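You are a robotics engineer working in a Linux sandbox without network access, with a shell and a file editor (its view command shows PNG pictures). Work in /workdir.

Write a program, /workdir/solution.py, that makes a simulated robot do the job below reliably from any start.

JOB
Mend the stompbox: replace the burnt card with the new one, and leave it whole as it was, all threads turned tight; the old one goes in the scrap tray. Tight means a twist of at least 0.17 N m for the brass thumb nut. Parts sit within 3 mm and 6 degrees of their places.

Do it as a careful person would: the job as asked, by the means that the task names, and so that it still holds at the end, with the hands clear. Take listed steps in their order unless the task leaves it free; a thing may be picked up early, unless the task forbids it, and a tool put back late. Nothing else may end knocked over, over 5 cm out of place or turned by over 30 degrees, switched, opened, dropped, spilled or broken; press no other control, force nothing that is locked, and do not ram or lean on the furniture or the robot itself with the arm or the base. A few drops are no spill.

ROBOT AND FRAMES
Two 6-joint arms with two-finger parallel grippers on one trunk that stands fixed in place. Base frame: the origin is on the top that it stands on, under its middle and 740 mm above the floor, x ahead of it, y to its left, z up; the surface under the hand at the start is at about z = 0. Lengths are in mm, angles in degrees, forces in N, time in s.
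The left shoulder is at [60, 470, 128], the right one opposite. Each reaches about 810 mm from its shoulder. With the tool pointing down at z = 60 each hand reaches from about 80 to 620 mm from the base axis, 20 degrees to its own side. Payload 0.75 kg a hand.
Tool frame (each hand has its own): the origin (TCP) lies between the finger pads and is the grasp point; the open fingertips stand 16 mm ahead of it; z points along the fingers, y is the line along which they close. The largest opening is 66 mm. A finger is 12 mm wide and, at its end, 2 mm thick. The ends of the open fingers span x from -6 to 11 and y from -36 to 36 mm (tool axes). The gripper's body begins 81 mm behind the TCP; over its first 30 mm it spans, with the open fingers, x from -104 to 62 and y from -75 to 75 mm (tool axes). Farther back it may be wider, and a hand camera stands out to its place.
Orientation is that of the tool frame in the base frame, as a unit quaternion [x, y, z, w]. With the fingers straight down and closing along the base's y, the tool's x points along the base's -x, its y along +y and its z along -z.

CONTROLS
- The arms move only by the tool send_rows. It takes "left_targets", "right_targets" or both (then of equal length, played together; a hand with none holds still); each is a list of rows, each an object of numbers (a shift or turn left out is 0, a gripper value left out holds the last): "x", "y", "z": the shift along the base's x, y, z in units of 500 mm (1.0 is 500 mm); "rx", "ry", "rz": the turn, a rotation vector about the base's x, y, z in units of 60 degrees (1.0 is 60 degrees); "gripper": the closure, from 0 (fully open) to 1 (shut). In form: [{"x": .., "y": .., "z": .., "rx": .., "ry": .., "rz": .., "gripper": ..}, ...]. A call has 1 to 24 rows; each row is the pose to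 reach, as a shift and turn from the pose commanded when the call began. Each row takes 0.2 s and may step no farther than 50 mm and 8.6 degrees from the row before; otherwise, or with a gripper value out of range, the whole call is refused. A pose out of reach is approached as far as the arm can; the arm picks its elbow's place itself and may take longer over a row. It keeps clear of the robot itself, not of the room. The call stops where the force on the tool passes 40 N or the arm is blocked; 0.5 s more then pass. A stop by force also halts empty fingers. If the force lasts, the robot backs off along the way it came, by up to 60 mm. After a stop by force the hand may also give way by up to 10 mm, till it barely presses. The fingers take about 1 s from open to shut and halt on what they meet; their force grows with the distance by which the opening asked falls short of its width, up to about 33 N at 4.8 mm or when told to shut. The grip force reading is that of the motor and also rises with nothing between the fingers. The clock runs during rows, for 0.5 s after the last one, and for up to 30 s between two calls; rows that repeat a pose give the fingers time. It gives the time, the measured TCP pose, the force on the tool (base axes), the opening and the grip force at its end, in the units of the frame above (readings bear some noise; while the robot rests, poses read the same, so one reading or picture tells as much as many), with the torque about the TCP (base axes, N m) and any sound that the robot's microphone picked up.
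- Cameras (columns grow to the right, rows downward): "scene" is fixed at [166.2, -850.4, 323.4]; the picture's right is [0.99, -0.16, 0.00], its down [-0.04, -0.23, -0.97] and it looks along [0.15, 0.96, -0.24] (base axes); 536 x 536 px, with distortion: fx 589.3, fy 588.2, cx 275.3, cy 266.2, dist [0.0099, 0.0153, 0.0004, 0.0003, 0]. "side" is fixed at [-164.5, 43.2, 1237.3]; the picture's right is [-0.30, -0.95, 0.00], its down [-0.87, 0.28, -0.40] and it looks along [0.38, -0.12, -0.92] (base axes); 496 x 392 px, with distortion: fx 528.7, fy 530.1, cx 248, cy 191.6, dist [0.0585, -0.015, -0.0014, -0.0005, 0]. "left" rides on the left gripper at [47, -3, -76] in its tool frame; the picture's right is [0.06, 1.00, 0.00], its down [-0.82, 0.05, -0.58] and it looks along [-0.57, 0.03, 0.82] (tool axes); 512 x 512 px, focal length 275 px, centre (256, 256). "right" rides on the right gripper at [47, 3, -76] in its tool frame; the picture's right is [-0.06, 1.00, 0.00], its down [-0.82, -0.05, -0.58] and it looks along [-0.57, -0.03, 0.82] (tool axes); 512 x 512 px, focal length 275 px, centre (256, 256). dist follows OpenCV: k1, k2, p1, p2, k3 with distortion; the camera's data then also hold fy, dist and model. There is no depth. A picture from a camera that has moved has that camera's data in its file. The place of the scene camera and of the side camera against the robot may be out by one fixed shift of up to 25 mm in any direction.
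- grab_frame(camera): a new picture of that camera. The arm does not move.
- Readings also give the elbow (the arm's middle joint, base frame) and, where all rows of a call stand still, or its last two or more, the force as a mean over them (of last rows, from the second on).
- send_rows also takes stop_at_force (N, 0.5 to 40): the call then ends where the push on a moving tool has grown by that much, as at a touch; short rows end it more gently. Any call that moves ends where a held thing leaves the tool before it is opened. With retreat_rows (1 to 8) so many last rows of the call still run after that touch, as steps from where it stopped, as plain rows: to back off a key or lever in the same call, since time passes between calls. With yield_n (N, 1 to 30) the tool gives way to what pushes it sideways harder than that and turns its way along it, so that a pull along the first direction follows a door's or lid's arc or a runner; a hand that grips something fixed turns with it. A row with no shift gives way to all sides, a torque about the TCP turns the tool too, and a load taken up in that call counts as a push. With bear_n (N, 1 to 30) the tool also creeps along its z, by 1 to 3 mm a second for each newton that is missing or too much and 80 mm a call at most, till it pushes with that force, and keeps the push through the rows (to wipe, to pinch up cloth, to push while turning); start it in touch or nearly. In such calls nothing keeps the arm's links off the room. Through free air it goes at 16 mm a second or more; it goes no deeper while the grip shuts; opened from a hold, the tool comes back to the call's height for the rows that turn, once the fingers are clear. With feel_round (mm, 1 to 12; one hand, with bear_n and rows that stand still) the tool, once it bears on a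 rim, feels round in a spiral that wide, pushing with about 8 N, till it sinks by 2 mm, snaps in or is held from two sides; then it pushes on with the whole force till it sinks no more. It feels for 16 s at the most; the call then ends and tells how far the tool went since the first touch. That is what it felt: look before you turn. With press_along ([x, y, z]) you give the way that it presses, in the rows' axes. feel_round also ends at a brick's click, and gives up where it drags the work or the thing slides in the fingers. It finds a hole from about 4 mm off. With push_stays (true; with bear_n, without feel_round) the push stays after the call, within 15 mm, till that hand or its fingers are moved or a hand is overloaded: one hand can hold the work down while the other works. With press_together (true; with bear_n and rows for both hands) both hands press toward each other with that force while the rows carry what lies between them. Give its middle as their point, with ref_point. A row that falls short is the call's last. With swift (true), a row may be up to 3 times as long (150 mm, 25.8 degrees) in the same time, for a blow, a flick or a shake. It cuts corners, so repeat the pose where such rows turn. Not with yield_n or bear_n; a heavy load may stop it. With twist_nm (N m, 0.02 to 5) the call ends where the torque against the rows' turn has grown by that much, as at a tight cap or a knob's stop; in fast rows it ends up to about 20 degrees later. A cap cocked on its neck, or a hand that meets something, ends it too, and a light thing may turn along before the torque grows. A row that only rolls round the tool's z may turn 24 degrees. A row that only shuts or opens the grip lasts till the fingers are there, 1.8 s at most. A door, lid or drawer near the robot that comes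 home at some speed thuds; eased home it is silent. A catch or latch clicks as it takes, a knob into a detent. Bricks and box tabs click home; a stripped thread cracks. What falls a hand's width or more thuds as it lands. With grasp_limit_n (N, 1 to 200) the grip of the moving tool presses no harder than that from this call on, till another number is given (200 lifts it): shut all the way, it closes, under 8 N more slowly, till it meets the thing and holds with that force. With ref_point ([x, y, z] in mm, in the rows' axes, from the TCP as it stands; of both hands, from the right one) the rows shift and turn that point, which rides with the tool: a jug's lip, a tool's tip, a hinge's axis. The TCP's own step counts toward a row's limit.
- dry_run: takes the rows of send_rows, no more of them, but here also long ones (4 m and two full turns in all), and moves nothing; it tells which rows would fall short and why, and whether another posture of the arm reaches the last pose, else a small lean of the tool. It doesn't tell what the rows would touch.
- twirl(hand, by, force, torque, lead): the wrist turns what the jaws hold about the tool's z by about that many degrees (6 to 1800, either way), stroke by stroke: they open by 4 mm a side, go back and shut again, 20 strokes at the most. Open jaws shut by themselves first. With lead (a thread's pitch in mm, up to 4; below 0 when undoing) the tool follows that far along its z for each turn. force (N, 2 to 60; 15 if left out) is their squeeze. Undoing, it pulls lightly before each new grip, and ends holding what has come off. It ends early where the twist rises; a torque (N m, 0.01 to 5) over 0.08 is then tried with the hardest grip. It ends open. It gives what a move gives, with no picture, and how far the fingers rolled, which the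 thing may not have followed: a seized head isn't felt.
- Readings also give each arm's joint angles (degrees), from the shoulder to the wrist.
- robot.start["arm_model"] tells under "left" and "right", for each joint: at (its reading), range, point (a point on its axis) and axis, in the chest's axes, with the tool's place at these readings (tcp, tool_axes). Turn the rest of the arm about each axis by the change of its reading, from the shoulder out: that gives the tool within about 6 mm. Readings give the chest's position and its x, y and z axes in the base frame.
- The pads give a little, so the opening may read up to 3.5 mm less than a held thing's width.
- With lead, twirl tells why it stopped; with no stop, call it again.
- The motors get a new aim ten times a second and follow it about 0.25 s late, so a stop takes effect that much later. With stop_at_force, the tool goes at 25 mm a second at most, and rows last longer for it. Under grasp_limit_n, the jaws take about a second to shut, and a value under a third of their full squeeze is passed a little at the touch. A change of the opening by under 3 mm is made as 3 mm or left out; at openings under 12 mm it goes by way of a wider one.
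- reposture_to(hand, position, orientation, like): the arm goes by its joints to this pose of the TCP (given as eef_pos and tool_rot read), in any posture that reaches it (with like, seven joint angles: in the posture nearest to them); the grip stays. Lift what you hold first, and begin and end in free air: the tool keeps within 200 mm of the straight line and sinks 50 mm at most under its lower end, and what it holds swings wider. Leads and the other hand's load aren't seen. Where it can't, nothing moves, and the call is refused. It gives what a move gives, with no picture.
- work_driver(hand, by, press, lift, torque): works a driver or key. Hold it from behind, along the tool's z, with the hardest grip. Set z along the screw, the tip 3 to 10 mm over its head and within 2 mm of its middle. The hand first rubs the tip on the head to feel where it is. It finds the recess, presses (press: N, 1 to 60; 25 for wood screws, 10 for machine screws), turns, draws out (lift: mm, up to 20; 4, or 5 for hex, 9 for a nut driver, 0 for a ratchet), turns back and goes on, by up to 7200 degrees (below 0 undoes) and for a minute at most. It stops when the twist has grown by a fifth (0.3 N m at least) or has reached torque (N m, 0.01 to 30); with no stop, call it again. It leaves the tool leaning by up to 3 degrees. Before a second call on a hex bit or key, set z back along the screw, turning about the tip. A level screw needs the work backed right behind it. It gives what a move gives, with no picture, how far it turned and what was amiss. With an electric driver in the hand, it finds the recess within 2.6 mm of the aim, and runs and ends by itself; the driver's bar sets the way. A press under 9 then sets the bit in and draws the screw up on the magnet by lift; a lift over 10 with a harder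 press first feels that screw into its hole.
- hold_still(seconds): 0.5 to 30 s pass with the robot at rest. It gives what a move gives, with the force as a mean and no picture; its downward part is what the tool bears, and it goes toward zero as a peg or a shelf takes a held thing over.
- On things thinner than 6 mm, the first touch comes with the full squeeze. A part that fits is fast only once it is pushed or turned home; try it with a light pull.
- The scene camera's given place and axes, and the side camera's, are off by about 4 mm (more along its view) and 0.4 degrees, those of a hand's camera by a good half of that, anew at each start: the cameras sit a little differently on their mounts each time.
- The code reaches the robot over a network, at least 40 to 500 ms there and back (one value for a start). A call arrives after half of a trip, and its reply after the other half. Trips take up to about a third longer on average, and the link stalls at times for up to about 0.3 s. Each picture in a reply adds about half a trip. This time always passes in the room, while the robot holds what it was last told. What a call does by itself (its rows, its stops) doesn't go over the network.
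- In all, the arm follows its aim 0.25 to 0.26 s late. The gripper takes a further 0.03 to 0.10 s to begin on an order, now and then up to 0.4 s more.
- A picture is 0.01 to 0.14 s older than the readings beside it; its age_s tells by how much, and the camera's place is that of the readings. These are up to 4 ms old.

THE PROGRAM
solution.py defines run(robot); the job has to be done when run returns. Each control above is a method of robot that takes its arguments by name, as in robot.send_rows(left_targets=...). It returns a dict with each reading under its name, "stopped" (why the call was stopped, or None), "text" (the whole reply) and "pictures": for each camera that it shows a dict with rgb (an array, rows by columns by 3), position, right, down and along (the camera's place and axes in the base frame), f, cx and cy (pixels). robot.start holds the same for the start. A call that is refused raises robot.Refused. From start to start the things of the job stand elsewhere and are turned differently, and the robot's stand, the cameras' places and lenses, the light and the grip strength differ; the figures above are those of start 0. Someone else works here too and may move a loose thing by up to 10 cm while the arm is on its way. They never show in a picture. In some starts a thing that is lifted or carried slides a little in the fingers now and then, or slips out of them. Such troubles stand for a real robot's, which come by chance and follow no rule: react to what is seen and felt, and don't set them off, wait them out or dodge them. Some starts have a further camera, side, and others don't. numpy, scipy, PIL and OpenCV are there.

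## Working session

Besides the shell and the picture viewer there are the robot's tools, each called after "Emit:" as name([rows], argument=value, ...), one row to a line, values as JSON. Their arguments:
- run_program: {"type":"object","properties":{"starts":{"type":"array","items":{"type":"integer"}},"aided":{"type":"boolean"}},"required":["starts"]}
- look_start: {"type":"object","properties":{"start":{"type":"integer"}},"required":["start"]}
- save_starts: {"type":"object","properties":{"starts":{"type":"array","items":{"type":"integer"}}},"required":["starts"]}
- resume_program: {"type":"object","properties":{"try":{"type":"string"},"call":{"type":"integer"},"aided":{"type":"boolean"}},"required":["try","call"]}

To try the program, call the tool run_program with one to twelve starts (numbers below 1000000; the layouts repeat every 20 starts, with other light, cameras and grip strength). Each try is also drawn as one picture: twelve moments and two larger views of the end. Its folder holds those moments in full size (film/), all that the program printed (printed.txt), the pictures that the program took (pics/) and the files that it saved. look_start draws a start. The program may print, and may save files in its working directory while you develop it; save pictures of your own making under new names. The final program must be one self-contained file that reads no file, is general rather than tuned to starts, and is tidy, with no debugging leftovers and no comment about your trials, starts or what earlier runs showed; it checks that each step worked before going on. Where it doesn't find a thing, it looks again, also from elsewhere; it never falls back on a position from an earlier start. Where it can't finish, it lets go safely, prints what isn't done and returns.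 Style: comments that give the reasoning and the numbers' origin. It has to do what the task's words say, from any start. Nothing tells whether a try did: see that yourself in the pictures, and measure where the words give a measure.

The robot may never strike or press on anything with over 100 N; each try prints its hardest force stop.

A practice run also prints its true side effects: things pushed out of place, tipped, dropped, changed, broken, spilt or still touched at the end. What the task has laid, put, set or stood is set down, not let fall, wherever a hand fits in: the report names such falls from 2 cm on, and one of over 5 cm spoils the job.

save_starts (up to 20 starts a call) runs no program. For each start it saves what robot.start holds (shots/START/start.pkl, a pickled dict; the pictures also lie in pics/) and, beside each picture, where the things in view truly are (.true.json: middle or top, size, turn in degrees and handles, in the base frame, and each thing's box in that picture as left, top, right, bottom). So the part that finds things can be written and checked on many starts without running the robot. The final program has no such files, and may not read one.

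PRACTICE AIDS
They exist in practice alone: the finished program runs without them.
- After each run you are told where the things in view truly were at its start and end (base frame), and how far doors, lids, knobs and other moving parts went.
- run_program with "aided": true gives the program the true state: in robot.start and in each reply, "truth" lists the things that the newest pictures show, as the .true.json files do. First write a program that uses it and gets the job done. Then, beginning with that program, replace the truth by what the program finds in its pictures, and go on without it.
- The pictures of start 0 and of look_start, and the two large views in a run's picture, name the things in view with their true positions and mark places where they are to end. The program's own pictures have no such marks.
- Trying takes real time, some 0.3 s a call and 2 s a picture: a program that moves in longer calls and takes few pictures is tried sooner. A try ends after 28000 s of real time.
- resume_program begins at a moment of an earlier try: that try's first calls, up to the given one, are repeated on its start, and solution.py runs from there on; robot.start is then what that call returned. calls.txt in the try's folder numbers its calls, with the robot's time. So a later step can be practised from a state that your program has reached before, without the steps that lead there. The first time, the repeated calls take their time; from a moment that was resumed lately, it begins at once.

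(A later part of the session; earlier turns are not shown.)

View /workdir/tmp/v.png

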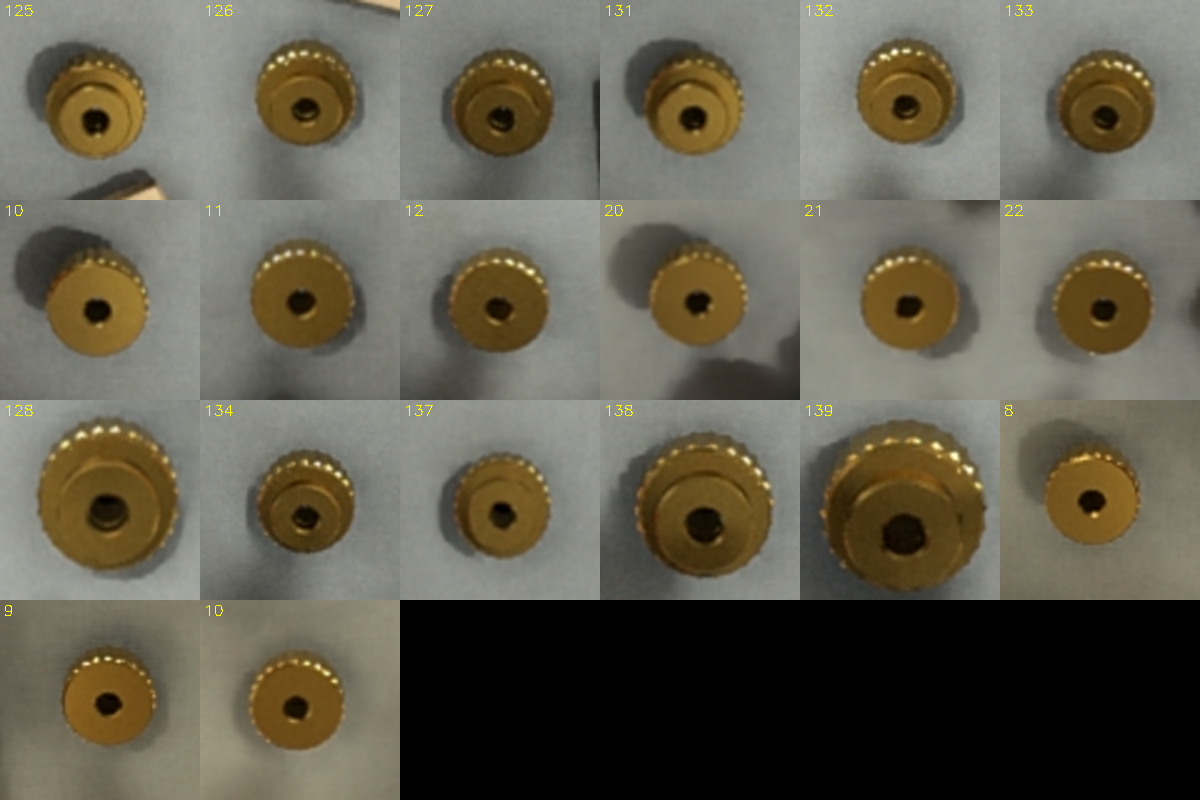

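```bash
cd /workdir && wc -l src/*.py && cat build.sh && cat src/x_exp.py && cp -r src bak/src_06
```

```text
  351 src/a_vis.py
  151 src/b_parts.py
  128 src/b_stray.py
  181 src/c_arm.py
  249 src/d_hand.py
  352 src/e_job.py
  242 src/e_mend.py
    6 src/x_exp.py
   64 src/z_dev.py
 1724 total
#!/bin/bash
# build.sh final | build.sh dev [RUN CALL]
cd /workdir
if [ "$1" = final ]; then cat src/[a-e]_*.py | grep -v '#D$' > solution.py
else cat src/[a-e]_*.py src/x_exp.py src/z_dev.py > solution.py
  if [ -n "$2" ]; then echo "REPLAY=('$2',$3)" >> solution.py; else echo "REPLAY=()" >> solution.py; fi
fi
python -m py_compile solution.py && wc -l solution.py

def experiment(job): pass
SEED=0
def DROP(part,S):
    S.setdefault('cnt',{}); k=S['cnt'][part]=S['cnt'].get(part,0)+1
    return k<=3 and S['rng'].random()<0.45
```

```bash
cd /workdir && cat src/a_vis.py
```

```text
from contextlib import suppress
from itertools import product

import cv2
import numpy as np
from numpy.linalg import norm
from scipy.ndimage import maximum_filter1d
from scipy.spatial.transform import Rotation


class Setback(Exception):
    """A step didn't work. The hands are cleared, and it is begun again."""


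# ---------------------------------------------------------------- poses (4 x 4; mm and degrees)

def pose(xyz=(0, 0, 0), yaw=0.0, turn=None):
    """A pose from a place and either a yaw or a rotation vector."""
    T = np.eye(4)
    T[:3, :3] = Rotation.from_rotvec((0, 0, yaw) if turn is None else turn, degrees=True).as_matrix()
    T[:3, 3] = xyz
    return T


def inv(T):
    out = np.eye(4)
    out[:3, :3] = T[:3, :3].T
    out[:3, 3] = -T[:3, :3].T @ T[:3, 3]
    return out


def apply(T, points):
    return np.asarray(points, float) @ T[:3, :3].T + T[:3, 3]


def between(A, B):
    """The shift and the turn (a rotation vector), both in base axes, that lead from pose A to pose B."""
    return np.r_[B[:3, 3] - A[:3, 3], Rotation.from_matrix(B[:3, :3] @ A[:3, :3].T).as_rotvec(degrees=True)]


def moved_by(T, change):
    out = pose(turn=change[3:]) @ T
    out[:3, 3] = T[:3, 3] + change[:3]
    return out


def turned(T, turn):
    return moved_by(T, np.r_[0, 0, 0, turn])


def raised(T, by):
    return pose((0, 0, by)) @ T


def yaw_of(T):
    return np.degrees(np.arctan2(T[1, 0] - T[0, 1], T[0, 0] + T[1, 1]))


def righting(T):
    """The turn that brings the z axis of T upright."""
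    axis = np.cross(T[:3, 2], [0, 0, 1])
    return np.degrees(np.arctan2(norm(axis), T[2, 2])) * axis / (norm(axis) + 1e-9)


def levelled(T, about=(0, 0, 0)):
    """T, turned upright about one of its own points."""
    T = T @ pose(about)
    return turned(T, righting(T)) @ pose(np.negative(about))


def wrap(angle, period=360.0):
    return (angle + period / 2) % period - period / 2


DOWN = pose(turn=(0, 180, 0))

# ---------------------------------------------------------------- shapes

# Typical colours of the parts in the hands' pictures. Shiny faces mirror the room, so their colour is unknown.
COLOURS = {
    'table': (125, 121, 107), 'orange': (175, 88, 43), 'black': (42, 38, 34), 'brass': (135, 100, 36),
    'green': (36, 76, 42), 'white': (205, 202, 180), 'wood': (182, 150, 100), 'pale': (150, 143, 130),
    'yellow': (195, 153, 55), 'blue': (42, 66, 105), 'cream': (200, 185, 145), 'plate': (108, 104, 98),
    'tarnish': (102, 88, 48), 'burnt': (60, 48, 33), 'singed': (128, 117, 91),
    'glint': (245, 220, 125), 'bore': (26, 18, 8), 'unknown': (0, 0, 0),
}
NAMES = list(COLOURS)
UNKNOWN = NAMES.index('unknown')


def shade_free(rgb):
    """Log colour as two hue axes and a brightness axis; the last counts little, as shadows change it."""
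    axes = np.array([[0.71, -0.71, 0.0], [0.41, 0.41, -0.82], [0.2, 0.2, 0.2]], np.float32)
    return np.log(np.asarray(rgb, np.float32) + 12.0) @ axes.T


PALETTE = shade_free([COLOURS[name] for name in NAMES])


class Solid:
    """A convex body between two level outlines (counter-clockwise), with its faces and edges.

    Its outline is searched for no farther off than scope (mm), so that it isn't mixed up with a like neighbour.
    """

    def __init__(self, low, high, colour, scope=np.inf):
        low, high = np.asarray(low, float), np.asarray(high, float)
        self.low, self.high, n = low, high, len(low)
        ring, after = np.arange(n), (np.arange(n) + 1) % n
        normals = np.vstack([np.cross(low[after] - low, high - low),
                             np.cross(high[1] - high[0], high[2] - high[1]),
                             -np.cross(low[1] - low[0], low[2] - low[1])])
        self.normals = normals / norm(normals, axis=1, keepdims=True)
        self.offsets = np.sum(self.normals * np.vstack([low, high[:1], low[:1]]), axis=1)
        self.starts = np.vstack([high, low, low])
        self.ends = np.vstack([high[after], low[after], high])
        self.faces = np.c_[np.tile(ring, 3), np.r_[np.full(n, n), np.full(n, n + 1), (ring - 1) % n]]
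        self.middle = np.vstack([low, high]).mean(axis=0)
        self.radius = norm(np.vstack([low, high]) - self.middle, axis=1).max()
        self.colour = NAMES.index(colour)
        self.scope = scope


def block(x, y, long, wide, z0, z1, colour, scope=np.inf, bevel=0.0):
    """A block whose top is smaller than its foot by bevel on every side."""
    corners = np.array([[-1, -1, 0], [1, -1, 0], [1, 1, 0], [-1, 1, 0]])
    half = np.array([long / 2, wide / 2, 0])
    return Solid(corners * half + [x, y, z0], corners * (half - bevel) + [x, y, z1], colour, scope)


def drum(x, y, r0, r1, z0, z1, colour, scope=np.inf):
    """A round body, as a prism of 20 sides that lie as much inside the circle as outside it."""
    a = np.radians(np.arange(0, 360, 18))
    ring = 1.006 * np.c_[np.cos(a), np.sin(a), 0 * a]
    return Solid(r0 * ring + [x, y, z0], r1 * ring + [x, y, z1], colour, scope)


def placed(shape, T, scope=np.inf):
    return [Solid(apply(T, solid.low), apply(T, solid.high), NAMES[solid.colour], min(solid.scope, scope)) for solid in shape]


def cast(shape, eyes, rays, depth, colour):
    """Lower depth and set colour wherever a ray meets a solid of the shape sooner."""
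    eyes = np.broadcast_to(eyes, rays.shape)
    length2 = np.sum(rays * rays, axis=1)
    for solid in shape:
        to = solid.middle - eyes
        near = np.flatnonzero(np.sum(to * to, axis=1) - np.sum(rays * to, axis=1) ** 2 / length2 < solid.radius ** 2)
        if len(near):
            slope = rays[near] @ solid.normals.T
            slope[np.abs(slope) < 1e-9] = 1e-9
            t = (solid.offsets - eyes[near] @ solid.normals.T) / slope
            enter = np.where(slope < 0, t, 0).max(axis=1)
            hit = (enter < np.where(slope >= 0, t, 1e6).min(axis=1)) & (enter < depth[near])
            depth[near[hit]], colour[near[hit]] = enter[hit], solid.colour


def swatches(shape, counts):
    """Spots of the shape as seen from above, so many of each colour; 'table' spots lie within 12 mm round it."""
    corners = np.vstack([solid.starts for solid in shape])
    spots = np.random.default_rng(0).uniform(corners.min(axis=0) - 12, corners.max(axis=0) + 12, (8000, 3))
    spots[:, 2] = 200
    depth, colour = np.full(len(spots), 1e6), np.zeros(len(spots), int)
    cast(shape, spots, np.tile([0.0, 0.0, -1.0], (len(spots), 1)), depth, colour)
    spots[:, 2] = np.where(depth < 1e6, 200 - depth, corners[:, 2].max() / 2)
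    return {name: spots[colour == NAMES.index(name)][:count] for name, count in counts.items()}


# ---------------------------------------------------------------- fitting a shape to a picture

class Fit:
    """A fitted pose, the share and number of outline points that found their edge, and the pose's spread."""

    def __init__(self, T, share=0.0, count=0, spread=(np.inf,) * 6):
        self.T, self.share, self.count, self.spread = T, share, count, np.array(spread)


class View:
    """A picture of a hand's camera. All poses given to it are in the camera's frame.

    front lists what the hand brings into the picture (its fingers and its part), as pairs of shape and pose.
    """

    def __init__(self, picture):
        self.f, self.centre = picture['f'], np.array([picture['cx'], picture['cy']]) - 0.5
        self.size = np.array(picture['rgb'].shape[1::-1])
        self.smooth = cv2.GaussianBlur(picture['rgb'].astype(np.float32), (0, 0), 0.6)
        self.logs, self.likes = shade_free(cv2.GaussianBlur(self.smooth, (0, 0), 1.2)), {}
        self.read = pose(picture['position'])
        u, _, vt = np.linalg.svd(np.array([picture['right'], picture['down'], picture['along']]).T)
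        self.read[:3, :3] = u @ vt
        self.front = []

    def pixels(self, points):
        return points[..., :2] / np.maximum(points[..., 2:], 1e-3) * self.f + self.centre

    def within(self, pixels, margin):
        return np.all((pixels > margin) & (pixels < self.size - 1 - margin), axis=-1)

    def sample(self, pixels):
        x, y = np.moveaxis(pixels.astype(np.float32), -1, 0)
        return cv2.remap(self.smooth, x, y, cv2.INTER_LINEAR, borderMode=cv2.BORDER_REPLICATE)

    def cast(self, pixels, scene):
        """Depth and colour of the nearest solid of the scene at each pixel."""
        rays = np.c_[(pixels - self.centre) / self.f, np.ones(len(pixels))]
        depth, colour = np.full(len(pixels), 1e6), np.zeros(len(pixels), int)
        for shape, T in scene:
            cast(shape, inv(T)[:3, 3], rays @ T[:3, :3], depth, colour)
        return depth, colour

    def clear(self):
        """For each pixel, whether the hand leaves it free; the picture's border counts as hidden."""
        x, y = np.meshgrid(np.arange(4, self.size[0], 8), np.arange(4, self.size[1], 8))
        free = (self.cast(np.c_[x.ravel(), y.ravel()], self.front)[0] > 1e5).reshape(x.shape)
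        free = cv2.resize(free.astype(np.float32), tuple(map(int, self.size))) > 0.8
        free[[0, -1]] = free[:, [0, -1]] = False
        return free

    def likeness(self, name):
        """For each pixel, how like that colour it is, from 0 to 1."""
        if name not in self.likes:
            # The light's cast changes a hue by about 0.05 and a shadow the brightness by up to 0.4;
            # a sheen pales a colour by up to a third of its distance from the table's grey.
            colour = PALETTE[NAMES.index(name)]
            a, b = (colour - PALETTE[0])[:2]
            vivid = np.hypot(a, b)
            axes = np.array([[a, b, 0], [-b, a, 0], [0, 0, vivid]]) / vivid
            spread = [0.12 + 0.25 * vivid, 0.11, 0.22 if name in ('white', 'burnt') else 0.45]
            apart = norm((self.logs - colour) @ axes.T / spread, axis=2)
            self.likes[name] = np.clip(2 - apart, 0, 1)
            if name == 'brass':
                self.likes[name] = np.maximum(self.likes[name], self.likeness('glint'))
        return self.likes[name]

    def search(self, spots, T, radius, turn, step):
        """Scores and poses, best first, at which the picture shows the spots' colours, shifting in T's plane.

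        The first colour is the part's own: 'table' and 'black' spots may show any other. Bare table scores below 0.
        """
        free, own = self.clear(), self.likeness(next(iter(spots)))
        votes = {name: np.dstack([0.15 - own if name in ('table', 'black') else self.likeness(name) - 0.45,
                                  np.ones_like(own)]) * free[..., None] for name in spots}
        size = max(norm(points[:, :2], axis=1).max() for points in spots.values())
        shifts = np.mgrid[-radius:radius + 0.1:step, -radius:radius + 0.1:step, 0:1].reshape(3, -1).T @ T[:3, :3].T
        if radius > size:
            shifts = shifts[self.within(self.pixels(T[:3, 3] + shifts), 0)]
        yaws = np.linspace(-turn, turn, 1 + 2 * int(np.ceil(np.radians(turn) * size / step / 1.3)))
        sums = np.zeros((len(yaws), len(shifts), 2))
        for total, yaw in zip(sums, yaws):
            for name, points in spots.items():
                at = self.pixels((apply(T @ pose(yaw=yaw), points) + shifts[:, None]).astype(np.float32))
                at = np.clip(np.rint(at), 0, self.size - 1).astype(int)
                total += votes[name][at[..., 1], at[..., 0]].sum(axis=1)
        found, best = [], sums[..., 0].max(axis=0)
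        while len(found) < 3 and best.max(initial=0) > 0:
            k = best.argmax()
            j = sums[:, k, 0].argmax()
            # The score is the mean over the spots in sight, reckoned as half of them at least.
            found.append((best[k] / max(sums[j, k, 1], sum(map(len, spots.values())) / 2), pose(shifts[k]) @ T @ pose(yaw=yaws[j])))
            best[norm(shifts - shifts[k], axis=1) < size] = 0
        return found

    def outline(self, shape, T, others, reach):
        """Points 3 px apart on the shape's visible outlines, the normal at each and the colour step across it."""
        eye = inv(T)[:3, 3]
        points, along, middles = [np.zeros((0, 3))], [np.zeros((0, 3))], [np.zeros((0, 3))]
        for solid in shape:
            scale = self.f / norm(solid.middle - eye)
            if solid.colour == UNKNOWN or solid.scope * scale < max(reach - 2, 2.5):
                continue
            facing = solid.normals @ eye > solid.offsets
            rim = facing[solid.faces[:, 0]] != facing[solid.faces[:, 1]]
            a, b = solid.starts[rim], solid.ends[rim]
            length = norm(b - a, axis=1)
            count = np.floor(length * scale / 3 + 0.7).astype(int)
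            edge = np.repeat(np.arange(len(a)), count)
            share = (np.arange(len(edge)) - np.repeat(np.cumsum(count) - count, count) + 0.5) / count[edge]
            points.append(a[edge] + share[:, None] * (b - a)[edge])
            along.append((b - a)[edge] / length[edge, None])
            middles.append(np.tile(solid.middle, (len(edge), 1)))
        points, along, middles = np.vstack(points), np.vstack(along), np.vstack(middles)
        seen = apply(T, points)
        at = self.pixels(seen)
        tangent = self.pixels(apply(T, points + 0.1 * along)) - at
        normal = tangent[:, ::-1] * [1, -1] / (norm(tangent, axis=1, keepdims=True) + 1e-9)
        normal *= np.sign(np.sum(normal * (at - self.pixels(apply(T, middles))), axis=1))[:, None]
        keep = self.within(at, 4) & (seen[:, 2] > 20)
        points, seen, at, normal = points[keep], seen[keep], at[keep], normal[keep]
        # Only a plain step counts: one colour for some 1.5 px on either side, and nothing in front.
        probes = np.vstack([at + s * normal for s in (-0.05, -1.2, 0.3, 1.8)])
        depth, colour = (v.reshape(4, -1) for v in self.cast(probes, [(shape, T), *others, *self.front]))
        step = PALETTE[colour[2]] - PALETTE[colour[0]]
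        keep = ((np.minimum(depth[0], depth[2]) > seen[:, 2] - 1.5) & (colour[0] == colour[1])
                & (colour[2] == colour[3]) & np.all(colour != UNKNOWN, axis=0) & (norm(step, axis=1) > 0.12))
        return points[keep], normal[keep], step[keep]

    def edges(self, at, normal, step, reach):
        """How far along its normal each expected edge is found, and how clearly (1: as expected)."""
        s = np.arange(-reach - 2.0, reach + 2.1, 0.5)
        tangent = normal[:, ::-1] * [1, -1]
        line = at[:, None] + s[None, :, None] * normal[:, None]
        rgb = sum(self.sample(line + k * tangent[:, None]) for k in (-1, 0, 1)) / 3
        logs = shade_free(rgb)
        size = norm(step, axis=1)[:, None]
        change = logs[:, 7:-1] - logs[:, 1:-7]
        match = np.einsum('nsk,nk->ns', change, step) / size
        astray = np.sqrt(np.maximum(np.sum(change ** 2, axis=2) - match ** 2, 0))
        clear = (match - 0.6 * astray) / size
        s = s[4:-4]
        best = np.argmax(np.minimum(clear, 0.6 + 0.2 * clear) * (1 - 0.4 * (s / reach) ** 2), axis=1)
        rows = np.arange(len(at))
        # The log picks the edge but shifts it to the dark side; the mean place of the plain change doesn't.
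        window = np.clip(best[:, None] + 4 + np.arange(-4, 5), 0, rgb.shape[1] - 1)
        local = rgb[rows[:, None], window]
        rise = np.maximum(np.einsum('nsk,nk->ns', np.diff(local, axis=1), local[:, -1] - local[:, 0]), 0) ** 2
        return s[best] + rise @ (np.arange(8) * 0.5 - 1.75) / (rise.sum(axis=1) + 1e-9), clear[rows, best]

    def fit(self, shape, T, slack, reaches, pivot, others=()):
        """Move the shape from T till its outlines lie on the picture's edges, searched within each reach (px).

        slack is how far T may be out (mm along and degrees about the shape's axes, at pivot).
        """
        start, moved = T @ pose(pivot), np.zeros(6)
        prior = np.diag(1 / np.square(np.array(slack, float)))
        result = Fit(T)
        for reach in reaches:
            points, normal, step = self.outline(shape, T, others, reach)
            if len(points) < 12:
                result = Fit(T)
                continue
            at = self.pixels(apply(T, points))
            offset, clear = self.edges(at, normal, step, reach)
            found = at + offset[:, None] * normal
            trust = np.clip((clear - 0.12) / 0.3, 0, 1)
            for scale in np.geomspace(reach / 2, max(reach / 8, 0.4), 5):
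                seen = apply(T, points)
                miss = np.sum((found - self.pixels(seen)) * normal, axis=1)
                pull = np.c_[normal, -np.sum(normal * seen[:, :2], axis=1) / seen[:, 2]] * self.f / seen[:, 2:]
                pull = pull @ start[:3, :3]
                lever = (seen - apply(T, pivot)) @ start[:3, :3]
                J = np.c_[pull, np.radians(np.cross(lever, pull))]
                # Neighbours share their errors, so a point counts as 1.5 px of noise.
                weight = trust / (1 + (miss / scale) ** 2) ** 2 / 1.5 ** 2
                H = J.T @ (J * weight[:, None]) + prior
                moved += np.linalg.solve(H, J.T @ (weight * miss) - prior @ moved)
                T = start @ pose(moved[:3], turn=moved[3:]) @ pose(-np.asarray(pivot, float))
            good = (clear > 0.2) & (np.abs(miss) < 1.0)
            result = Fit(T, good.mean(), int(good.sum()), np.sqrt(np.diag(np.linalg.inv(H))))
            result.dbg = (points, normal, found, trust, miss, good)  #D
        return result
```

```bash
cd /workdir && cat src/b_parts.py
```

```text
# ---------------------------------------------------------------- the parts (mm, measured in close pictures)

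def fingers(opening):
    """The two fingertips in the tool's frame, and a rough bound on the rest of the fingers."""
    rings = np.array([[[-48, 9, -70], [34, 9, -70], [34, 66, -70], [-48, 66, -70]],
                      [[-15.7, 4.2, -24], [15.8, 4.2, -24], [15.8, 24.1, -24], [-15.7, 24.1, -24]],
                      [[-0.7, 0, 16], [9.1, 0, 16], [9.1, 2.2, 16], [-0.7, 2.2, 16]]]) + [0, opening / 2, 0]
    shape = []
    for side in (-1, 1):
        root, middle, tip = (rings * [1, side, 1])[:, ::side]
        shape += [Solid(root, middle, 'unknown'), Solid(middle, tip, 'black')]
    return shape


# The box's frame lies on the table under its middle, with x along it and y from the footswitch to the cover.
BODY = [block(0, -30.07, 149.8, 65.6, 12, 24.4, 'orange'), block(0, -30.07, 149.8, 65.6, 24.4, 27.4, 'orange', bevel=3),
        block(0, 0, 150, 126, 5, 9, 'plate', 0), block(0, 2.8, 150, 0.4, 9, 20, 'unknown'),
        drum(0, -39, 8, 5, 27, 42, 'unknown')]
SOCKET = []
for sign in (-1, 1):
    BODY += [drum(47.05 * sign, -30.05, 9, 8.4, 27.4, 40, 'black'), drum(56 * sign, 33, 3.3, 3.3, 9, 57, 'unknown'),
             block(47.05 * sign, -26.05, 1.5, 7.3, 40, 40.05, 'white', 2)]
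    SOCKET += [block(0, 33 + 7.1 * sign, 57, 2.7, 14.8, 16, 'cream', 2), block(27.1 * sign, 33, 2.7, 11.5, 14.8, 16, 'cream', 2)]
# The gap between body and cover is too dark to show an edge.
GAP = [block(0, 5, 150, 8, 9, 11.5, 'unknown')]

# Each loose part's frame lies under its middle, with the axes that it has on the box.
COVER = [block(0, 0, 150, 51.8, 1, 37.8, 'orange')] + [drum(x, 0, 4.2, 4.2, 37.8, 38, 'unknown') for x in (-56, 56)]
COVER += [block(x, 0, 2.4, 33.8, 37.8, 38, 'black', 2) for x in range(-24, 25, 8)]
# The nut's knurled side mirrors what it stands on, so it shows against the bench but not against the cover.
NUT = [drum(0, 0, 12.5, 12.5, 4.2, 14.2, 'tarnish', 3), drum(0, 0, 12.5, 12.1, 14.2, 16.5, 'brass')]
NUT_TOP = [drum(0, 0, 12.1, 12.1, 16.4, 16.5, 'brass'), drum(0, 0, 12.5, 12.5, 4.2, 15, 'unknown')]
NUT_WHOLE = [drum(0, 0, 7.5, 7.5, 0, 6, 'brass'), drum(0, 0, 12.4, 12.4, 6, 16.5, 'brass'), drum(0, 0, 3, 3, -0.1, 16.6, 'bore')]
STUD = [drum(0, 0, 3, 3, 0, 9.2, 'plate'), drum(0, 0, 3, 2.2, 9.2, 10, 'plate'), drum(0, 0, 5, 5, 0, 0.2, 'unknown')]
BOTH_CARDS = [block(0, 2.1, 21.7, 17.7, 9.7, 25.2, 'unknown'), block(0, 0, 50.3, 10.3, 0, 8.1, 'black', 2)]
BOTH_CARDS += [drum(-28.1, y, 3.4, 3.4, 9.7, 16.5, 'blue', 3) for y in (-1.9, 10.2)]
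NEW_CARD = BOTH_CARDS + [block(0, 0, 70, 36, 8.1, 9.7, 'green'), block(0, -15.7, 66.4, 3.5, 9.7, 9.75, 'white', 3),
                         block(0, 2.1, 21.7, 17.7, 25.2, 25.3, 'pale', 2), block(0, 2.1, 9.1, 17.9, 25.3, 25.5, 'yellow', 3),
                         drum(28.1, 9.2, 3.5, 3.5, 9.7, 16.1, 'orange', 3)]
BURNT_CARD = BOTH_CARDS + [block(0, 0, 70, 36, 8.1, 9.7, 'burnt'), block(0, -15.7, 66.4, 3.5, 9.7, 9.75, 'singed', 2)]
BOARD = [block(0, -12, 129.8, 119.8, -9.7, -0.7, 'wood')]
TRAY = [block(0, y, 140, 6, 0, 25, 'unknown') for y in (-52, 52)] + [block(0, 0, 140, 110, 0, 4, 'table')]
TRAY += [block(x, 0, 6, 110, 0, 25, 'unknown') for x in (-67, 67)]

# A card is taken by its transformer, or by its connector if it lies upside down. The first grip is the usual one.
CARD_GRIPS = [((0, 2.1, 20), (0, 1, 0), 17.7), ((0, 2.1, 20), (1, 0, 0), 21.7), ((0, 0, -2.5), (1, 0, 0), 50.3)]
COVER_GRIPS = [((x, 0, 29), (0, 1, 0), 52) for x in (0, -25, 25, -55, 55)]
COVER_GRIPS += [((0, y, 19.4), (0, 0, 1), 37) for y in (-18, 18)]
NUT_GRIPS = [((0, 0, 11.5), (np.cos(a), np.sin(a), 0), 25) for a in np.radians(range(0, 180, 10))]

SEAT = pose((0, 33, 9))
NUT_SEATS = [pose((x, 33, 47)) for x in (-56, 56)]


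class Thing:
    """A part, and its pose as a hand last saw it.

    period is the turn after which it looks the same (0 if round), least the share of its outline that has to be found.
    A loose part also has its whole shape, and its grips: a point, the axis along which the fingers close, and the width.
    """

    def __init__(self, name, shape, colours, period=360, least=0.62, whole=None, grips=()):
        self.name, self.colours, self.period, self.least = name, colours, period, least
        self.whole, self.grips = whole or shape, grips
        self.pose, self.sighting, self.astray = None, None, False
        self.reshape(shape)

    def reshape(self, shape):
        self.shape, self.spots = shape, {name: spots for name, spots in swatches(shape, self.colours).items() if len(spots)}
        self.vented = sum(NAMES[solid.colour] == 'black' for solid in shape) >= 7
        corners = np.vstack([solid.starts for solid in shape])
        self.low, self.high = corners.min(axis=0), corners.max(axis=0)
        self.pivot = np.r_[(self.low + self.high)[:2] / 2, 0.3 * self.low[2] + 0.7 * self.high[2]]
        self.size = norm((self.high - self.low)[:2]) / 2
        self.bounds = self.low + np.mgrid[0:1:7j, 0:1:3j, 0:2].reshape(3, -1).T * (self.high - self.low)

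    def gaps(self, points):
        """How far these points lie outside the part's footprint."""
        local = apply(inv(self.pose), points)[..., :2]
        beyond = np.maximum(self.low[:2] - local, local - self.high[:2])
        return np.where(beyond.max(axis=-1) > 0, norm(np.maximum(beyond, 0), axis=-1), beyond.max(axis=-1))

    def fit(self, view, T, reaches, slack=(8, 8, 8, 4, 4, 6), others=()):
        # A round top says little about its tilt and nothing about its turn.
        slack = slack if self.period else (*slack[:3], 0.7, 0.7, 0.01)
        fit = view.fit(self.shape, T, slack, reaches, self.pivot, others)
        if self.vented and 0.4 < fit.share < 0.9:
            # The cover's vents are 8 mm apart, and a fit can lock on to them one out.
            shifted = [view.fit(self.shape, fit.T @ pose((x, 0, 0)), slack, (5, 3, 2), self.pivot, others) for x in (-8, 8)]
            fit = max([fit, *shifted], key=lambda other: other.share)
        return fit

    def believes(self, fit):
        return fit.share >= self.least and fit.count >= 35 and fit.spread[:2].max() < 1.5

    def find(self, view, T, radius):
        """The fit of the part within radius of T, or None. The nearest and cheapest guesses come first."""
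        step = max(1.5, self.size / 30)

        def refined(T):
            return [self.fit(view, near, (12, 8, 5, 3, 2))
                    for _, near in view.search(self.spots, T, 8 * step, 12 * bool(self.period), step)[:1]]

        fits = [self.fit(view, T, (6, 4, 2))]
        if fits[0].share < 0.85 or not self.believes(fits[0]):
            fits += refined(T)
        if not any(map(self.believes, fits)):
            wide = self.period / 2 if radius > 50 else 15 * bool(self.period)
            for _, place in view.search(self.spots, T, radius, wide, max(4.0, 3 * step)):
                fits += [fit for yaw in range(0, self.period or 1, 90) for fit in refined(place @ pose(yaw=yaw))]
        return max(filter(self.believes, fits), key=lambda fit: fit.share * fit.count, default=None)


class Tray(Thing):
    """Its shiny walls have no steady colour, so it is known by four straight, sharp edges.

    A wide search also asks for a plain grey floor between them.
    """

    def find(self, view, T, radius):
        reach = 2 * (radius // 2) + 90
        y, x = np.mgrid[-reach:reach + 1:2, -reach:reach + 1:2]
        at = view.pixels(apply(T, np.dstack([x, y, np.full_like(x, 25)]))).astype(np.float32)
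        # A plan of the rim's plane, at 2 mm a pixel.
        logs, free = (cv2.remap(np.float32(image), at, None, cv2.INTER_LINEAR) for image in (view.logs, view.clear()))
        free = cv2.erode(np.float32(free > 0.9), np.ones((7, 7)))
        vivid = cv2.dilate(np.float32(norm((logs - PALETTE[0])[..., :2], axis=2) > 0.25), np.ones((3, 3)))
        slope = np.dstack([cv2.Sobel(logs[..., 2], -1, *order) for order in ((1, 0), (0, 1))]) / 0.15
        busy = np.maximum(vivid, np.clip(norm(slope, axis=2) - 0.5, 0, 1))

        def mean(image, turn, xs, ys, least):
            kernel = np.zeros((91, 91), np.float32)
            kernel[tuple(np.rint(45 + np.array(list(product(xs, ys))) @ turn.T / 2).astype(int).T[::-1])] = 1
            total, seen = (cv2.filter2D(np.float32(part), -1, kernel / kernel.sum()) for part in (image * free, free))
            return total / np.maximum(seen, least)

        scores = []
        for yaw in range(0, 180, 4):
            turn = pose(yaw=yaw)[:2, :2]
            steep = np.abs(slope @ turn)
            edges = cv2.dilate(np.clip(steep - 2 * steep[..., ::-1] - 0.5, 0, 1), np.ones((3, 3))) * (1 - vivid[..., None])
            scores.append((mean(edges[..., 0], turn, (-69, 69), range(-45, 46), 0.7)
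                           + mean(edges[..., 1], turn, range(-60, 61), (-54, 54), 0.7)) / 2
                          - mean(busy, turn, range(-44, 45, 2), range(-30, 31, 2), 0.3) * (radius > 50))
        scores = np.array(scores) * (np.hypot(x, y) <= radius)
        k, row, column = np.unravel_index(scores.argmax(), scores.shape)
        say('tray score %.2f' % scores.max())  #D
        # The tray scores 0.7 to 1, the leaflet's panels and the box's plate up to 0.5.
        return Fit(T @ pose((x[row, column], y[row, column], 0), wrap(4 * k, 180))) if scores.max() > 0.6 else None
```

```bash
cd /workdir && cat src/b_stray.py src/c_arm.py
```

```text
# ---------------------------------------------------------------- finding a part that has fallen

def hand_points(opening):
    """Points along the fingers' edges and on the gripper's body, in the tool's frame."""
    edges = [np.linspace(solid.low, solid.high, 12).reshape(-1, 3) for solid in fingers(opening)]
    return np.vstack(edges + [np.mgrid[-104:62:7j, -75:75:6j, -111:-81:2j].reshape(3, -1).T])


class Relief:
    """The heights of the bench and of what is on it, 3 mm apart; each thing counts as margin mm wider than it is.

    Behind x = back the leaflet may rise, at 54 degrees.
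    """

    def __init__(self, things, floor, back, margin):
        self.things, self.floor, self.back = things, floor, back
        x, y = np.mgrid[-60:660:3, -540:540:3]
        spots = np.c_[x.ravel(), y.ravel(), np.full(x.size, 200.0)]
        depth = np.full(len(spots), 200.0 - floor)
        for thing in things:
            down = np.tile(-thing.pose[2, :3], (len(spots), 1))
            cast(thing.shape, apply(inv(thing.pose), spots), down, depth, np.zeros(len(spots), int))
        width = 2 * (margin // 3) + 1
        heights = cv2.dilate(200 - depth.reshape(x.shape), cv2.getStructuringElement(cv2.MORPH_ELLIPSE, (width, width)))
        self.heights = np.maximum(heights, 1.37 * (x - back))

    def clearance(self, points):
        """How far the lowest of each set of points is above it."""
        cells = np.clip(np.rint((points[..., :2] + (60, 540)) / 3), 0, np.array(self.heights.shape) - 1).astype(int)
        return (points[..., 2] - self.heights[cells[..., 0], cells[..., 1]]).min(axis=-1)

    def room(self, points):
        """The clearance, or the distance from the robot's trunk if that is less; the robot keeps 75 mm from its axis."""
        return np.minimum(self.clearance(points), norm(points[..., :2], axis=-1).min(axis=-1) - 75)


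class Stray:
    """What a part looks like from all sides: 150 spots and their colours for each of 300 directions."""

    def __init__(self, shape):
        self.rng, self.shape = np.random.default_rng(0), shape
        z, spiral = np.linspace(-1, 1, 300), np.radians(137.5) * np.arange(300)
        self.directions = np.c_[np.sqrt(1 - z * z) * np.cos(spiral), np.sqrt(1 - z * z) * np.sin(spiral), z]
        corners = np.vstack([solid.starts for solid in shape])
        self.middle = (corners.min(axis=0) + corners.max(axis=0)) / 2
        self.size = norm(corners - self.middle, axis=1).max()
        spots, colours, areas = [], [], []
        # This sequence fills a square evenly, however early it is cut off.
        square = (np.arange(3000)[:, None] * [0.7548777, 0.5698403] % 1 * 2 - 1) * self.size
        for direction in self.directions:
            eyes = self.middle + 200 * direction + square @ np.linalg.svd(direction[None])[2][1:]
            depth, colour = np.full(len(eyes), 1e6), np.zeros(len(eyes), int)
            cast(shape, eyes, np.tile(-direction, (len(eyes), 1)), depth, colour)
            hits = np.resize(np.flatnonzero(depth < 1e6), 150)
            spots.append(eyes[hits] - depth[hits, None] * direction - self.middle)
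            colours.append(colour[hits])
            areas.append(np.mean(depth < 1e6))
        self.spots, self.colours, self.areas = np.array(spots, np.float32), np.array(colours), np.array(areas)
        self.hull = np.vstack(spots)[np.argmax(np.vstack(spots) @ self.directions[::5].T, axis=0)]

    def votes(self, view, relief):
        """For each colour and pixel, how much better that colour explains it than the known things do; and their depth."""
        x, y = np.meshgrid(np.arange(4, view.size[0], 8), np.arange(4, view.size[1], 8))
        scene = [(thing.shape, inv(view.pose) @ thing.pose) for thing in relief.things]
        depth, expected = (image.reshape(x.shape) for image in view.cast(np.c_[x.ravel(), y.ravel()], scene))
        known = np.full(view.logs.shape[:2], 0.45, np.float32)
        for colour in set(expected.ravel()) - {0, UNKNOWN}:
            near = cv2.resize(cv2.dilate(np.float32(expected == colour), np.ones((5, 5))), tuple(map(int, view.size)))
            known = np.maximum(known, near * view.likeness(NAMES[colour]))
        votes, free = np.zeros((len(NAMES), *known.shape), np.float32), view.clear()
        for colour in set(self.colours.ravel()) - {UNKNOWN}:
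            votes[colour] = (view.likeness(NAMES[colour]) - known) * free
        return votes, depth

    def climb(self, views, relief, turns, middle, nimble):
        """Let the best of these poses climb to where the part best explains the pictures; nimble scales their turning.

        Gives the best pose and the mean vote for it (0.55 at most). The cameras' places disagree by a few mm,
        so the part's middle may differ a little from picture to picture.
        """
        evidence = [self.votes(view, relief) for view in views]

        def judge():
            R, mean = turns.as_matrix().astype(np.float32).transpose(0, 2, 1), middles.mean(axis=0)
            # Most parts land upright, and few on their ends. The readings' heights are good to 10 mm.
            doubt = 0.01 * (1 - R[:, 2, 2]) + 0.2 * np.maximum(np.abs(R[:, 0, 2]) - 0.6, 0)
            doubt += 0.005 * np.maximum(np.abs(relief.clearance(self.hull @ R + mean[:, None])) - 10, 0)
            doubt += 0.05 * np.maximum(mean[:, 0] - relief.back - 15, 0) + 0.001 * np.var(middles, axis=0).sum(axis=1)
            worth, means = 0, []
            for view, (votes, depth), at in zip(views, evidence, middles):
                k = np.argmax(np.einsum('nij,nj->ni', R, view.pose[:3, 3] - at) @ self.directions.T, axis=1)
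                seen = self.spots[k] @ (R @ np.float32(view.pose[:3, :3])) + np.float32(apply(inv(view.pose), at))[:, None]
                x, y = np.moveaxis(np.clip(np.rint(view.pixels(seen)), 0, view.size - 1).astype(int), -1, 0)
                vote = votes[self.colours[k], y, x] * (depth[y // 8, x // 8] > seen[..., 2] - 15)
                means.append(vote.mean(axis=1))
                worth += self.areas[k] * np.sum((vote - doubt[:, None]) / np.maximum(np.sum(seen ** 2, axis=2), 1e4), axis=1)
            return worth, np.median(means, axis=0)

        middles, best = np.array([middle] * len(views)), np.arange(len(middle))
        worth, vote = judge()
        for kept, step in zip(np.geomspace(300, 12, 30).astype(int), np.geomspace(5, 0.25, 30)):
            best = np.repeat(best[np.argsort(-worth[best])[:kept]], 24)
            size = 2 + len(views), len(best)
            change = self.rng.normal(0, step, (*size, 3)) * (self.rng.random((*size, 1)) < 0.35)
            change[:, ::24] = 0
            turns = Rotation.from_rotvec(nimble * change[0] / self.size) * turns[best]
            middles = middles[:, best] + change[1] + 0.7 * change[2:]
            worth, vote = judge()
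            # Each pose leaves only its best variant, so that unlike poses stay in the race.
            best = worth.reshape(-1, 24).argmax(axis=1) + np.arange(0, len(worth), 24)
        k = worth.argmax()
        self.dbg = middles[:, k] - middles[:, k].mean(axis=0)  #D
        return pose(middles[:, k].mean(axis=0), turn=turns[k].as_rotvec(degrees=True)) @ pose(-self.middle), vote[k]

    def locate(self, views, relief, near, radius, count=40000):
        """Climb from random poses that rest on the relief within radius of near."""
        tilts = self.rng.normal(0, 1, (count, 3)) * [1, 1, 0] * self.rng.choice([0.05, 0.3, 2.0], (count, 1))
        turns = Rotation.from_rotvec(tilts) * Rotation.from_rotvec(self.rng.uniform(-np.pi, np.pi, (count, 1)) * [0, 0, 1])
        middle = near + self.rng.uniform(-radius, radius, (count, 3))
        middle[:, 2] -= relief.clearance(self.hull @ turns.as_matrix().transpose(0, 2, 1) + middle[:, None])
        return self.climb(views, relief, turns, middle, 1.5)

    def follow(self, view, relief, T):
        """Climb from a known pose without turning it."""
        middle = apply(T, self.middle) + self.rng.normal(0, 4, (30, 3))
        return self.climb([view], relief, Rotation.from_matrix([T[:3, :3]] * 30), middle, 0)


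# ---------------------------------------------------------------- moving an arm

# How stiff each joint is (N m/rad), from how far it gives under a known push.
STIFFNESS = np.array([43, 265, 227, 10, 117, 10])


class Arm:
    """One arm, in the poses that its motors read.

    Each joint rests anywhere within a dead band round its command. A move therefore leads each joint by half
    its band and ends with the command in the band's middle, where the joint stops creeping. The middle is
    learnt from where the joints come to rest.
    """

    def __init__(self, robot, side):
        self.robot, self.side = robot, side
        model = robot.start['arm_model'][side]
        self.used = [j for j in range(7) if norm(model['axis'][j]) > 0.5]
        self.axes = np.array([np.array(model['axis'][j]) / norm(model['axis'][j]) for j in self.used])
        self.points = np.array(model['point'])[self.used] + robot.start['chest position']
        self.zero, self.range = np.array(model['at'])[self.used], np.array(model['range'])[self.used]
        self.home, self.heard = self.pose_in(robot.start), ''
        self.note(robot.start)
        self.sense = np.sign(self.axes[5] @ self.home[:3, 2])
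        self.shoulder, self.wrist = self.points[1], apply(inv(self.home), self.points[4])
        self.span = norm(self.points[2] - self.points[1]) + norm(self.points[4] - self.points[2])
        self.learnt, self.doubt = np.zeros(6), np.full(6, 0.15 ** 2)
        self.settle()

    def settle(self):
        """Rows count from the last command, which neither the start nor a stop tells. Set it to stay in place."""
        self.aim = self.forward(self.joints + self.band(self.joints)[0])[0]
        with suppress(self.robot.Refused):
            self.note(self.robot.reposture_to(
                hand=self.side, position=self.aim[:3, 3].tolist(), like=self.reply[self.side + '_joint angles'],
                orientation=Rotation.from_matrix(self.aim[:3, :3]).as_quat().tolist()))
            rep(self, 'settled')  #D

    def pose_in(self, reply):
        return pose(reply[self.side + '_eef_pos'], turn=Rotation.from_quat(reply[self.side + '_tool_rot']).as_rotvec(degrees=True))

    def note(self, reply):
        self.reply, self.read, self.width = reply, self.pose_in(reply), reply[self.side + '_grip_width']
        self.joints = self.solve(self.read, np.array(reply[self.side + '_joint angles'])[self.used])
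        self.heard += str(reply.get('heard', ''))

    def forward(self, joints):
        """The tool's pose at these joint angles, and its change for a degree of each joint."""
        T, axes, points = np.eye(4), [], []
        turns = Rotation.from_rotvec(self.axes * (joints - self.zero)[:, None], degrees=True).as_matrix()
        for axis, point, turn in zip(self.axes, self.points, turns):
            axes.append(T[:3, :3] @ axis)
            points.append(apply(T, point))
            link = np.eye(4)
            link[:3, :3], link[:3, 3] = turn, point - turn @ point
            T = T @ link
        T = T @ self.home
        return T, np.c_[np.radians(np.cross(axes, T[:3, 3] - points)), axes].T

    def solve(self, T, joints):
        joints = joints.copy()
        for _ in range(40):
            now, J = self.forward(joints)
            step = np.linalg.solve(J.T @ J + 1e-3 * np.eye(6), J.T @ between(now, T))
            joints += step / max(1, np.abs(step).max() / 15)
            if np.abs(step).max() < 0.003:
                break
        return joints

    def spare(self, T):
        """How much farther the arm could stretch its wrist at this pose."""
        return self.span - norm(apply(T, self.wrist) - self.shoulder)

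    def can(self, T):
        """Whether the arm gets to this pose with room at its stops, and without straightening its wrist."""
        if self.spare(T) < 8:
            return False
        path, (low, high) = self.path(T, 40)[1:], self.range.T
        return path[:, 4].min() > 25 and np.all((low + 5 < path) & (path < high - 5))

    def roll_at(self, T):
        """About where the last joint stands at this pose, with the tool pointing down."""
        def against_arm(T):
            out = T[:2, 3] - self.shoulder[:2]
            return np.degrees(np.arctan2(out[1], out[0]) - np.arctan2(T[1, 1], T[0, 1]))
        return wrap(self.zero[5] + self.sense * (against_arm(T) - against_arm(self.home)))

    def band(self, joints):
        """Middle and half width of each joint's dead band; the shoulder's grow with the lever of the arm's weight."""
        lever = abs(np.degrees(self.forward(joints)[1][2, 1]))
        return (self.learnt + [0, -0.0028 * (lever - 50), -0.5, 0, 0, 0],
                np.array([0.17, 0.0016 * lever, 0.42, 0.13, 0.15, 0.22]))

    def give(self, joints, force):
        """How far each joint gives under an upward force on the tool."""
        return np.degrees(np.degrees(self.forward(joints)[1][2]) / 1000 * force / STIFFNESS)

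    def bend(self, force):
        """How far the tool gives under an upward force: 0.5 mm a newton with the arm bent, 1.7 stretched."""
        return (self.forward(self.joints)[1] @ self.give(self.joints, force))[2]

    def send(self, aims, grips=(), **options):
        """Play these commanded poses, one a row, with openings by row number. Tells whether all of them ran."""
        for first in range(0, len(aims), 24):
            rows = [dict(zip(('x', 'y', 'z', 'rx', 'ry', 'rz'), map(float, between(self.aim, T) / ([500] * 3 + [60] * 3))))
                    for T in aims[first:first + 24]]
            for k, opening in dict(grips).items():
                if first <= k < first + 24:
                    rows[k - first]['gripper'] = float(np.clip(1 - opening / 66.0, 0, 1))
            reply = self.robot.send_rows(**{self.side + '_targets': rows}, **options)
            self.note(reply)
            self.aim = aims[first:first + 24][-1]
            if reply['stopped'] or any('out of reach' in key for key in reply):
                say('SHORT', reply['stopped'], {k: v for k, v in reply.items() if 'reach' in k})  #D
                self.settle()
                return False
        return True

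    def spaced(self, aims):
        """These poses, with more between wherever a row would pass the 50 mm or 8.6 degrees allowed."""
        out = [self.aim]
        for T in aims:
            last, change = out[-1], between(out[-1], T)
            count = int(max(norm(change[:3]) / 48, norm(change[3:]) / 8)) + 1
            out += [moved_by(last, change * k / count) for k in range(1, count + 1)]
        return out[1:]

    def path(self, goal, step):
        """Joint angles from here straight to the goal, step mm apart at most; the wrist rolls the way that its stops allow."""
        start, end = self.joints, self.solve(goal, self.joints)
        roll = np.r_[np.zeros(5), wrap(end[5]) - start[5]]
        change = between(self.read, self.forward(np.r_[end[:5], start[5]])[0])
        count = int(np.ceil(max(norm(change[:3]) / step, (norm(change[3:]) + abs(roll[5])) / 7.0, 1)))
        path = [start]
        for k in range(1, count + 1):
            path.append(self.solve(moved_by(self.read, change * k / count), np.r_[path[-1][:5], start[5]]) + roll * k / count)

    def move(self, goal, step=30.0, opening=None, learn=True):
        path = self.path(goal, step)
        lead, aims = np.zeros(6), []
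        for before, joints in zip(path, path[1:]):
            middle, half = self.band(joints)
            lead = np.clip(lead + (joints - before) / 0.12, -1, 1)
            aims.append(self.forward(joints + middle + lead * half)[0])
        aims += [aims[-1]] * 2 + [self.forward(joints + middle)[0]]
        done = self.send(self.spaced(aims), {} if opening is None else {0: opening})
        JL.append((ROBOT[0].k - 1, self.side, path[0], joints, self.joints, lead, self.learnt.copy(), half, between(goal, self.read), learn))  #D
        self.doubt += 0.02 ** 2 + (0.002 * norm(joints - path[0])) ** 2
        if done and learn:
            gain = (np.abs(lead) == 1) * self.doubt / (self.doubt + 0.2 ** 2)
            self.learnt += gain * np.clip(joints - self.joints, -0.5, 0.5)
            self.doubt *= 1 - gain
        return done

    def bear(self, goals, force):
        """Go through these poses with the joints wound up for a downward push of so many newtons.

        Just aiming lower would also push sideways, as the joints differ in stiffness.
        """
        aims, joints = [], self.joints
        for goal in goals:
            joints = self.solve(goal, joints)
            aims.append(self.forward(joints + self.band(joints)[0] - self.give(joints, force))[0])
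        change = between(self.aim, aims[0])
        return self.send(self.spaced([moved_by(self.aim, change * k / 3) for k in (1, 2)] + aims + aims[-1:]))

    def set_opening(self, opening):
        self.send([self.aim], {0: opening})

    def roll(self, by, opening=None, **options):
        """Turn about the tool's own axis, 22 degrees a row, after setting the opening."""
        count = int(np.ceil(abs(by) / 22)) or 1
        aims = [self.aim @ pose(yaw=by * k / count) for k in (*range(count + 1), count)]
        return self.send(aims, {} if opening is None else {0: opening}, **options)

    def twist(self):
        """The torque with which the wrist turns clockwise, its own friction included."""
        return -np.dot(self.reply[self.side + '_torque'], self.read[:3, 2])
```

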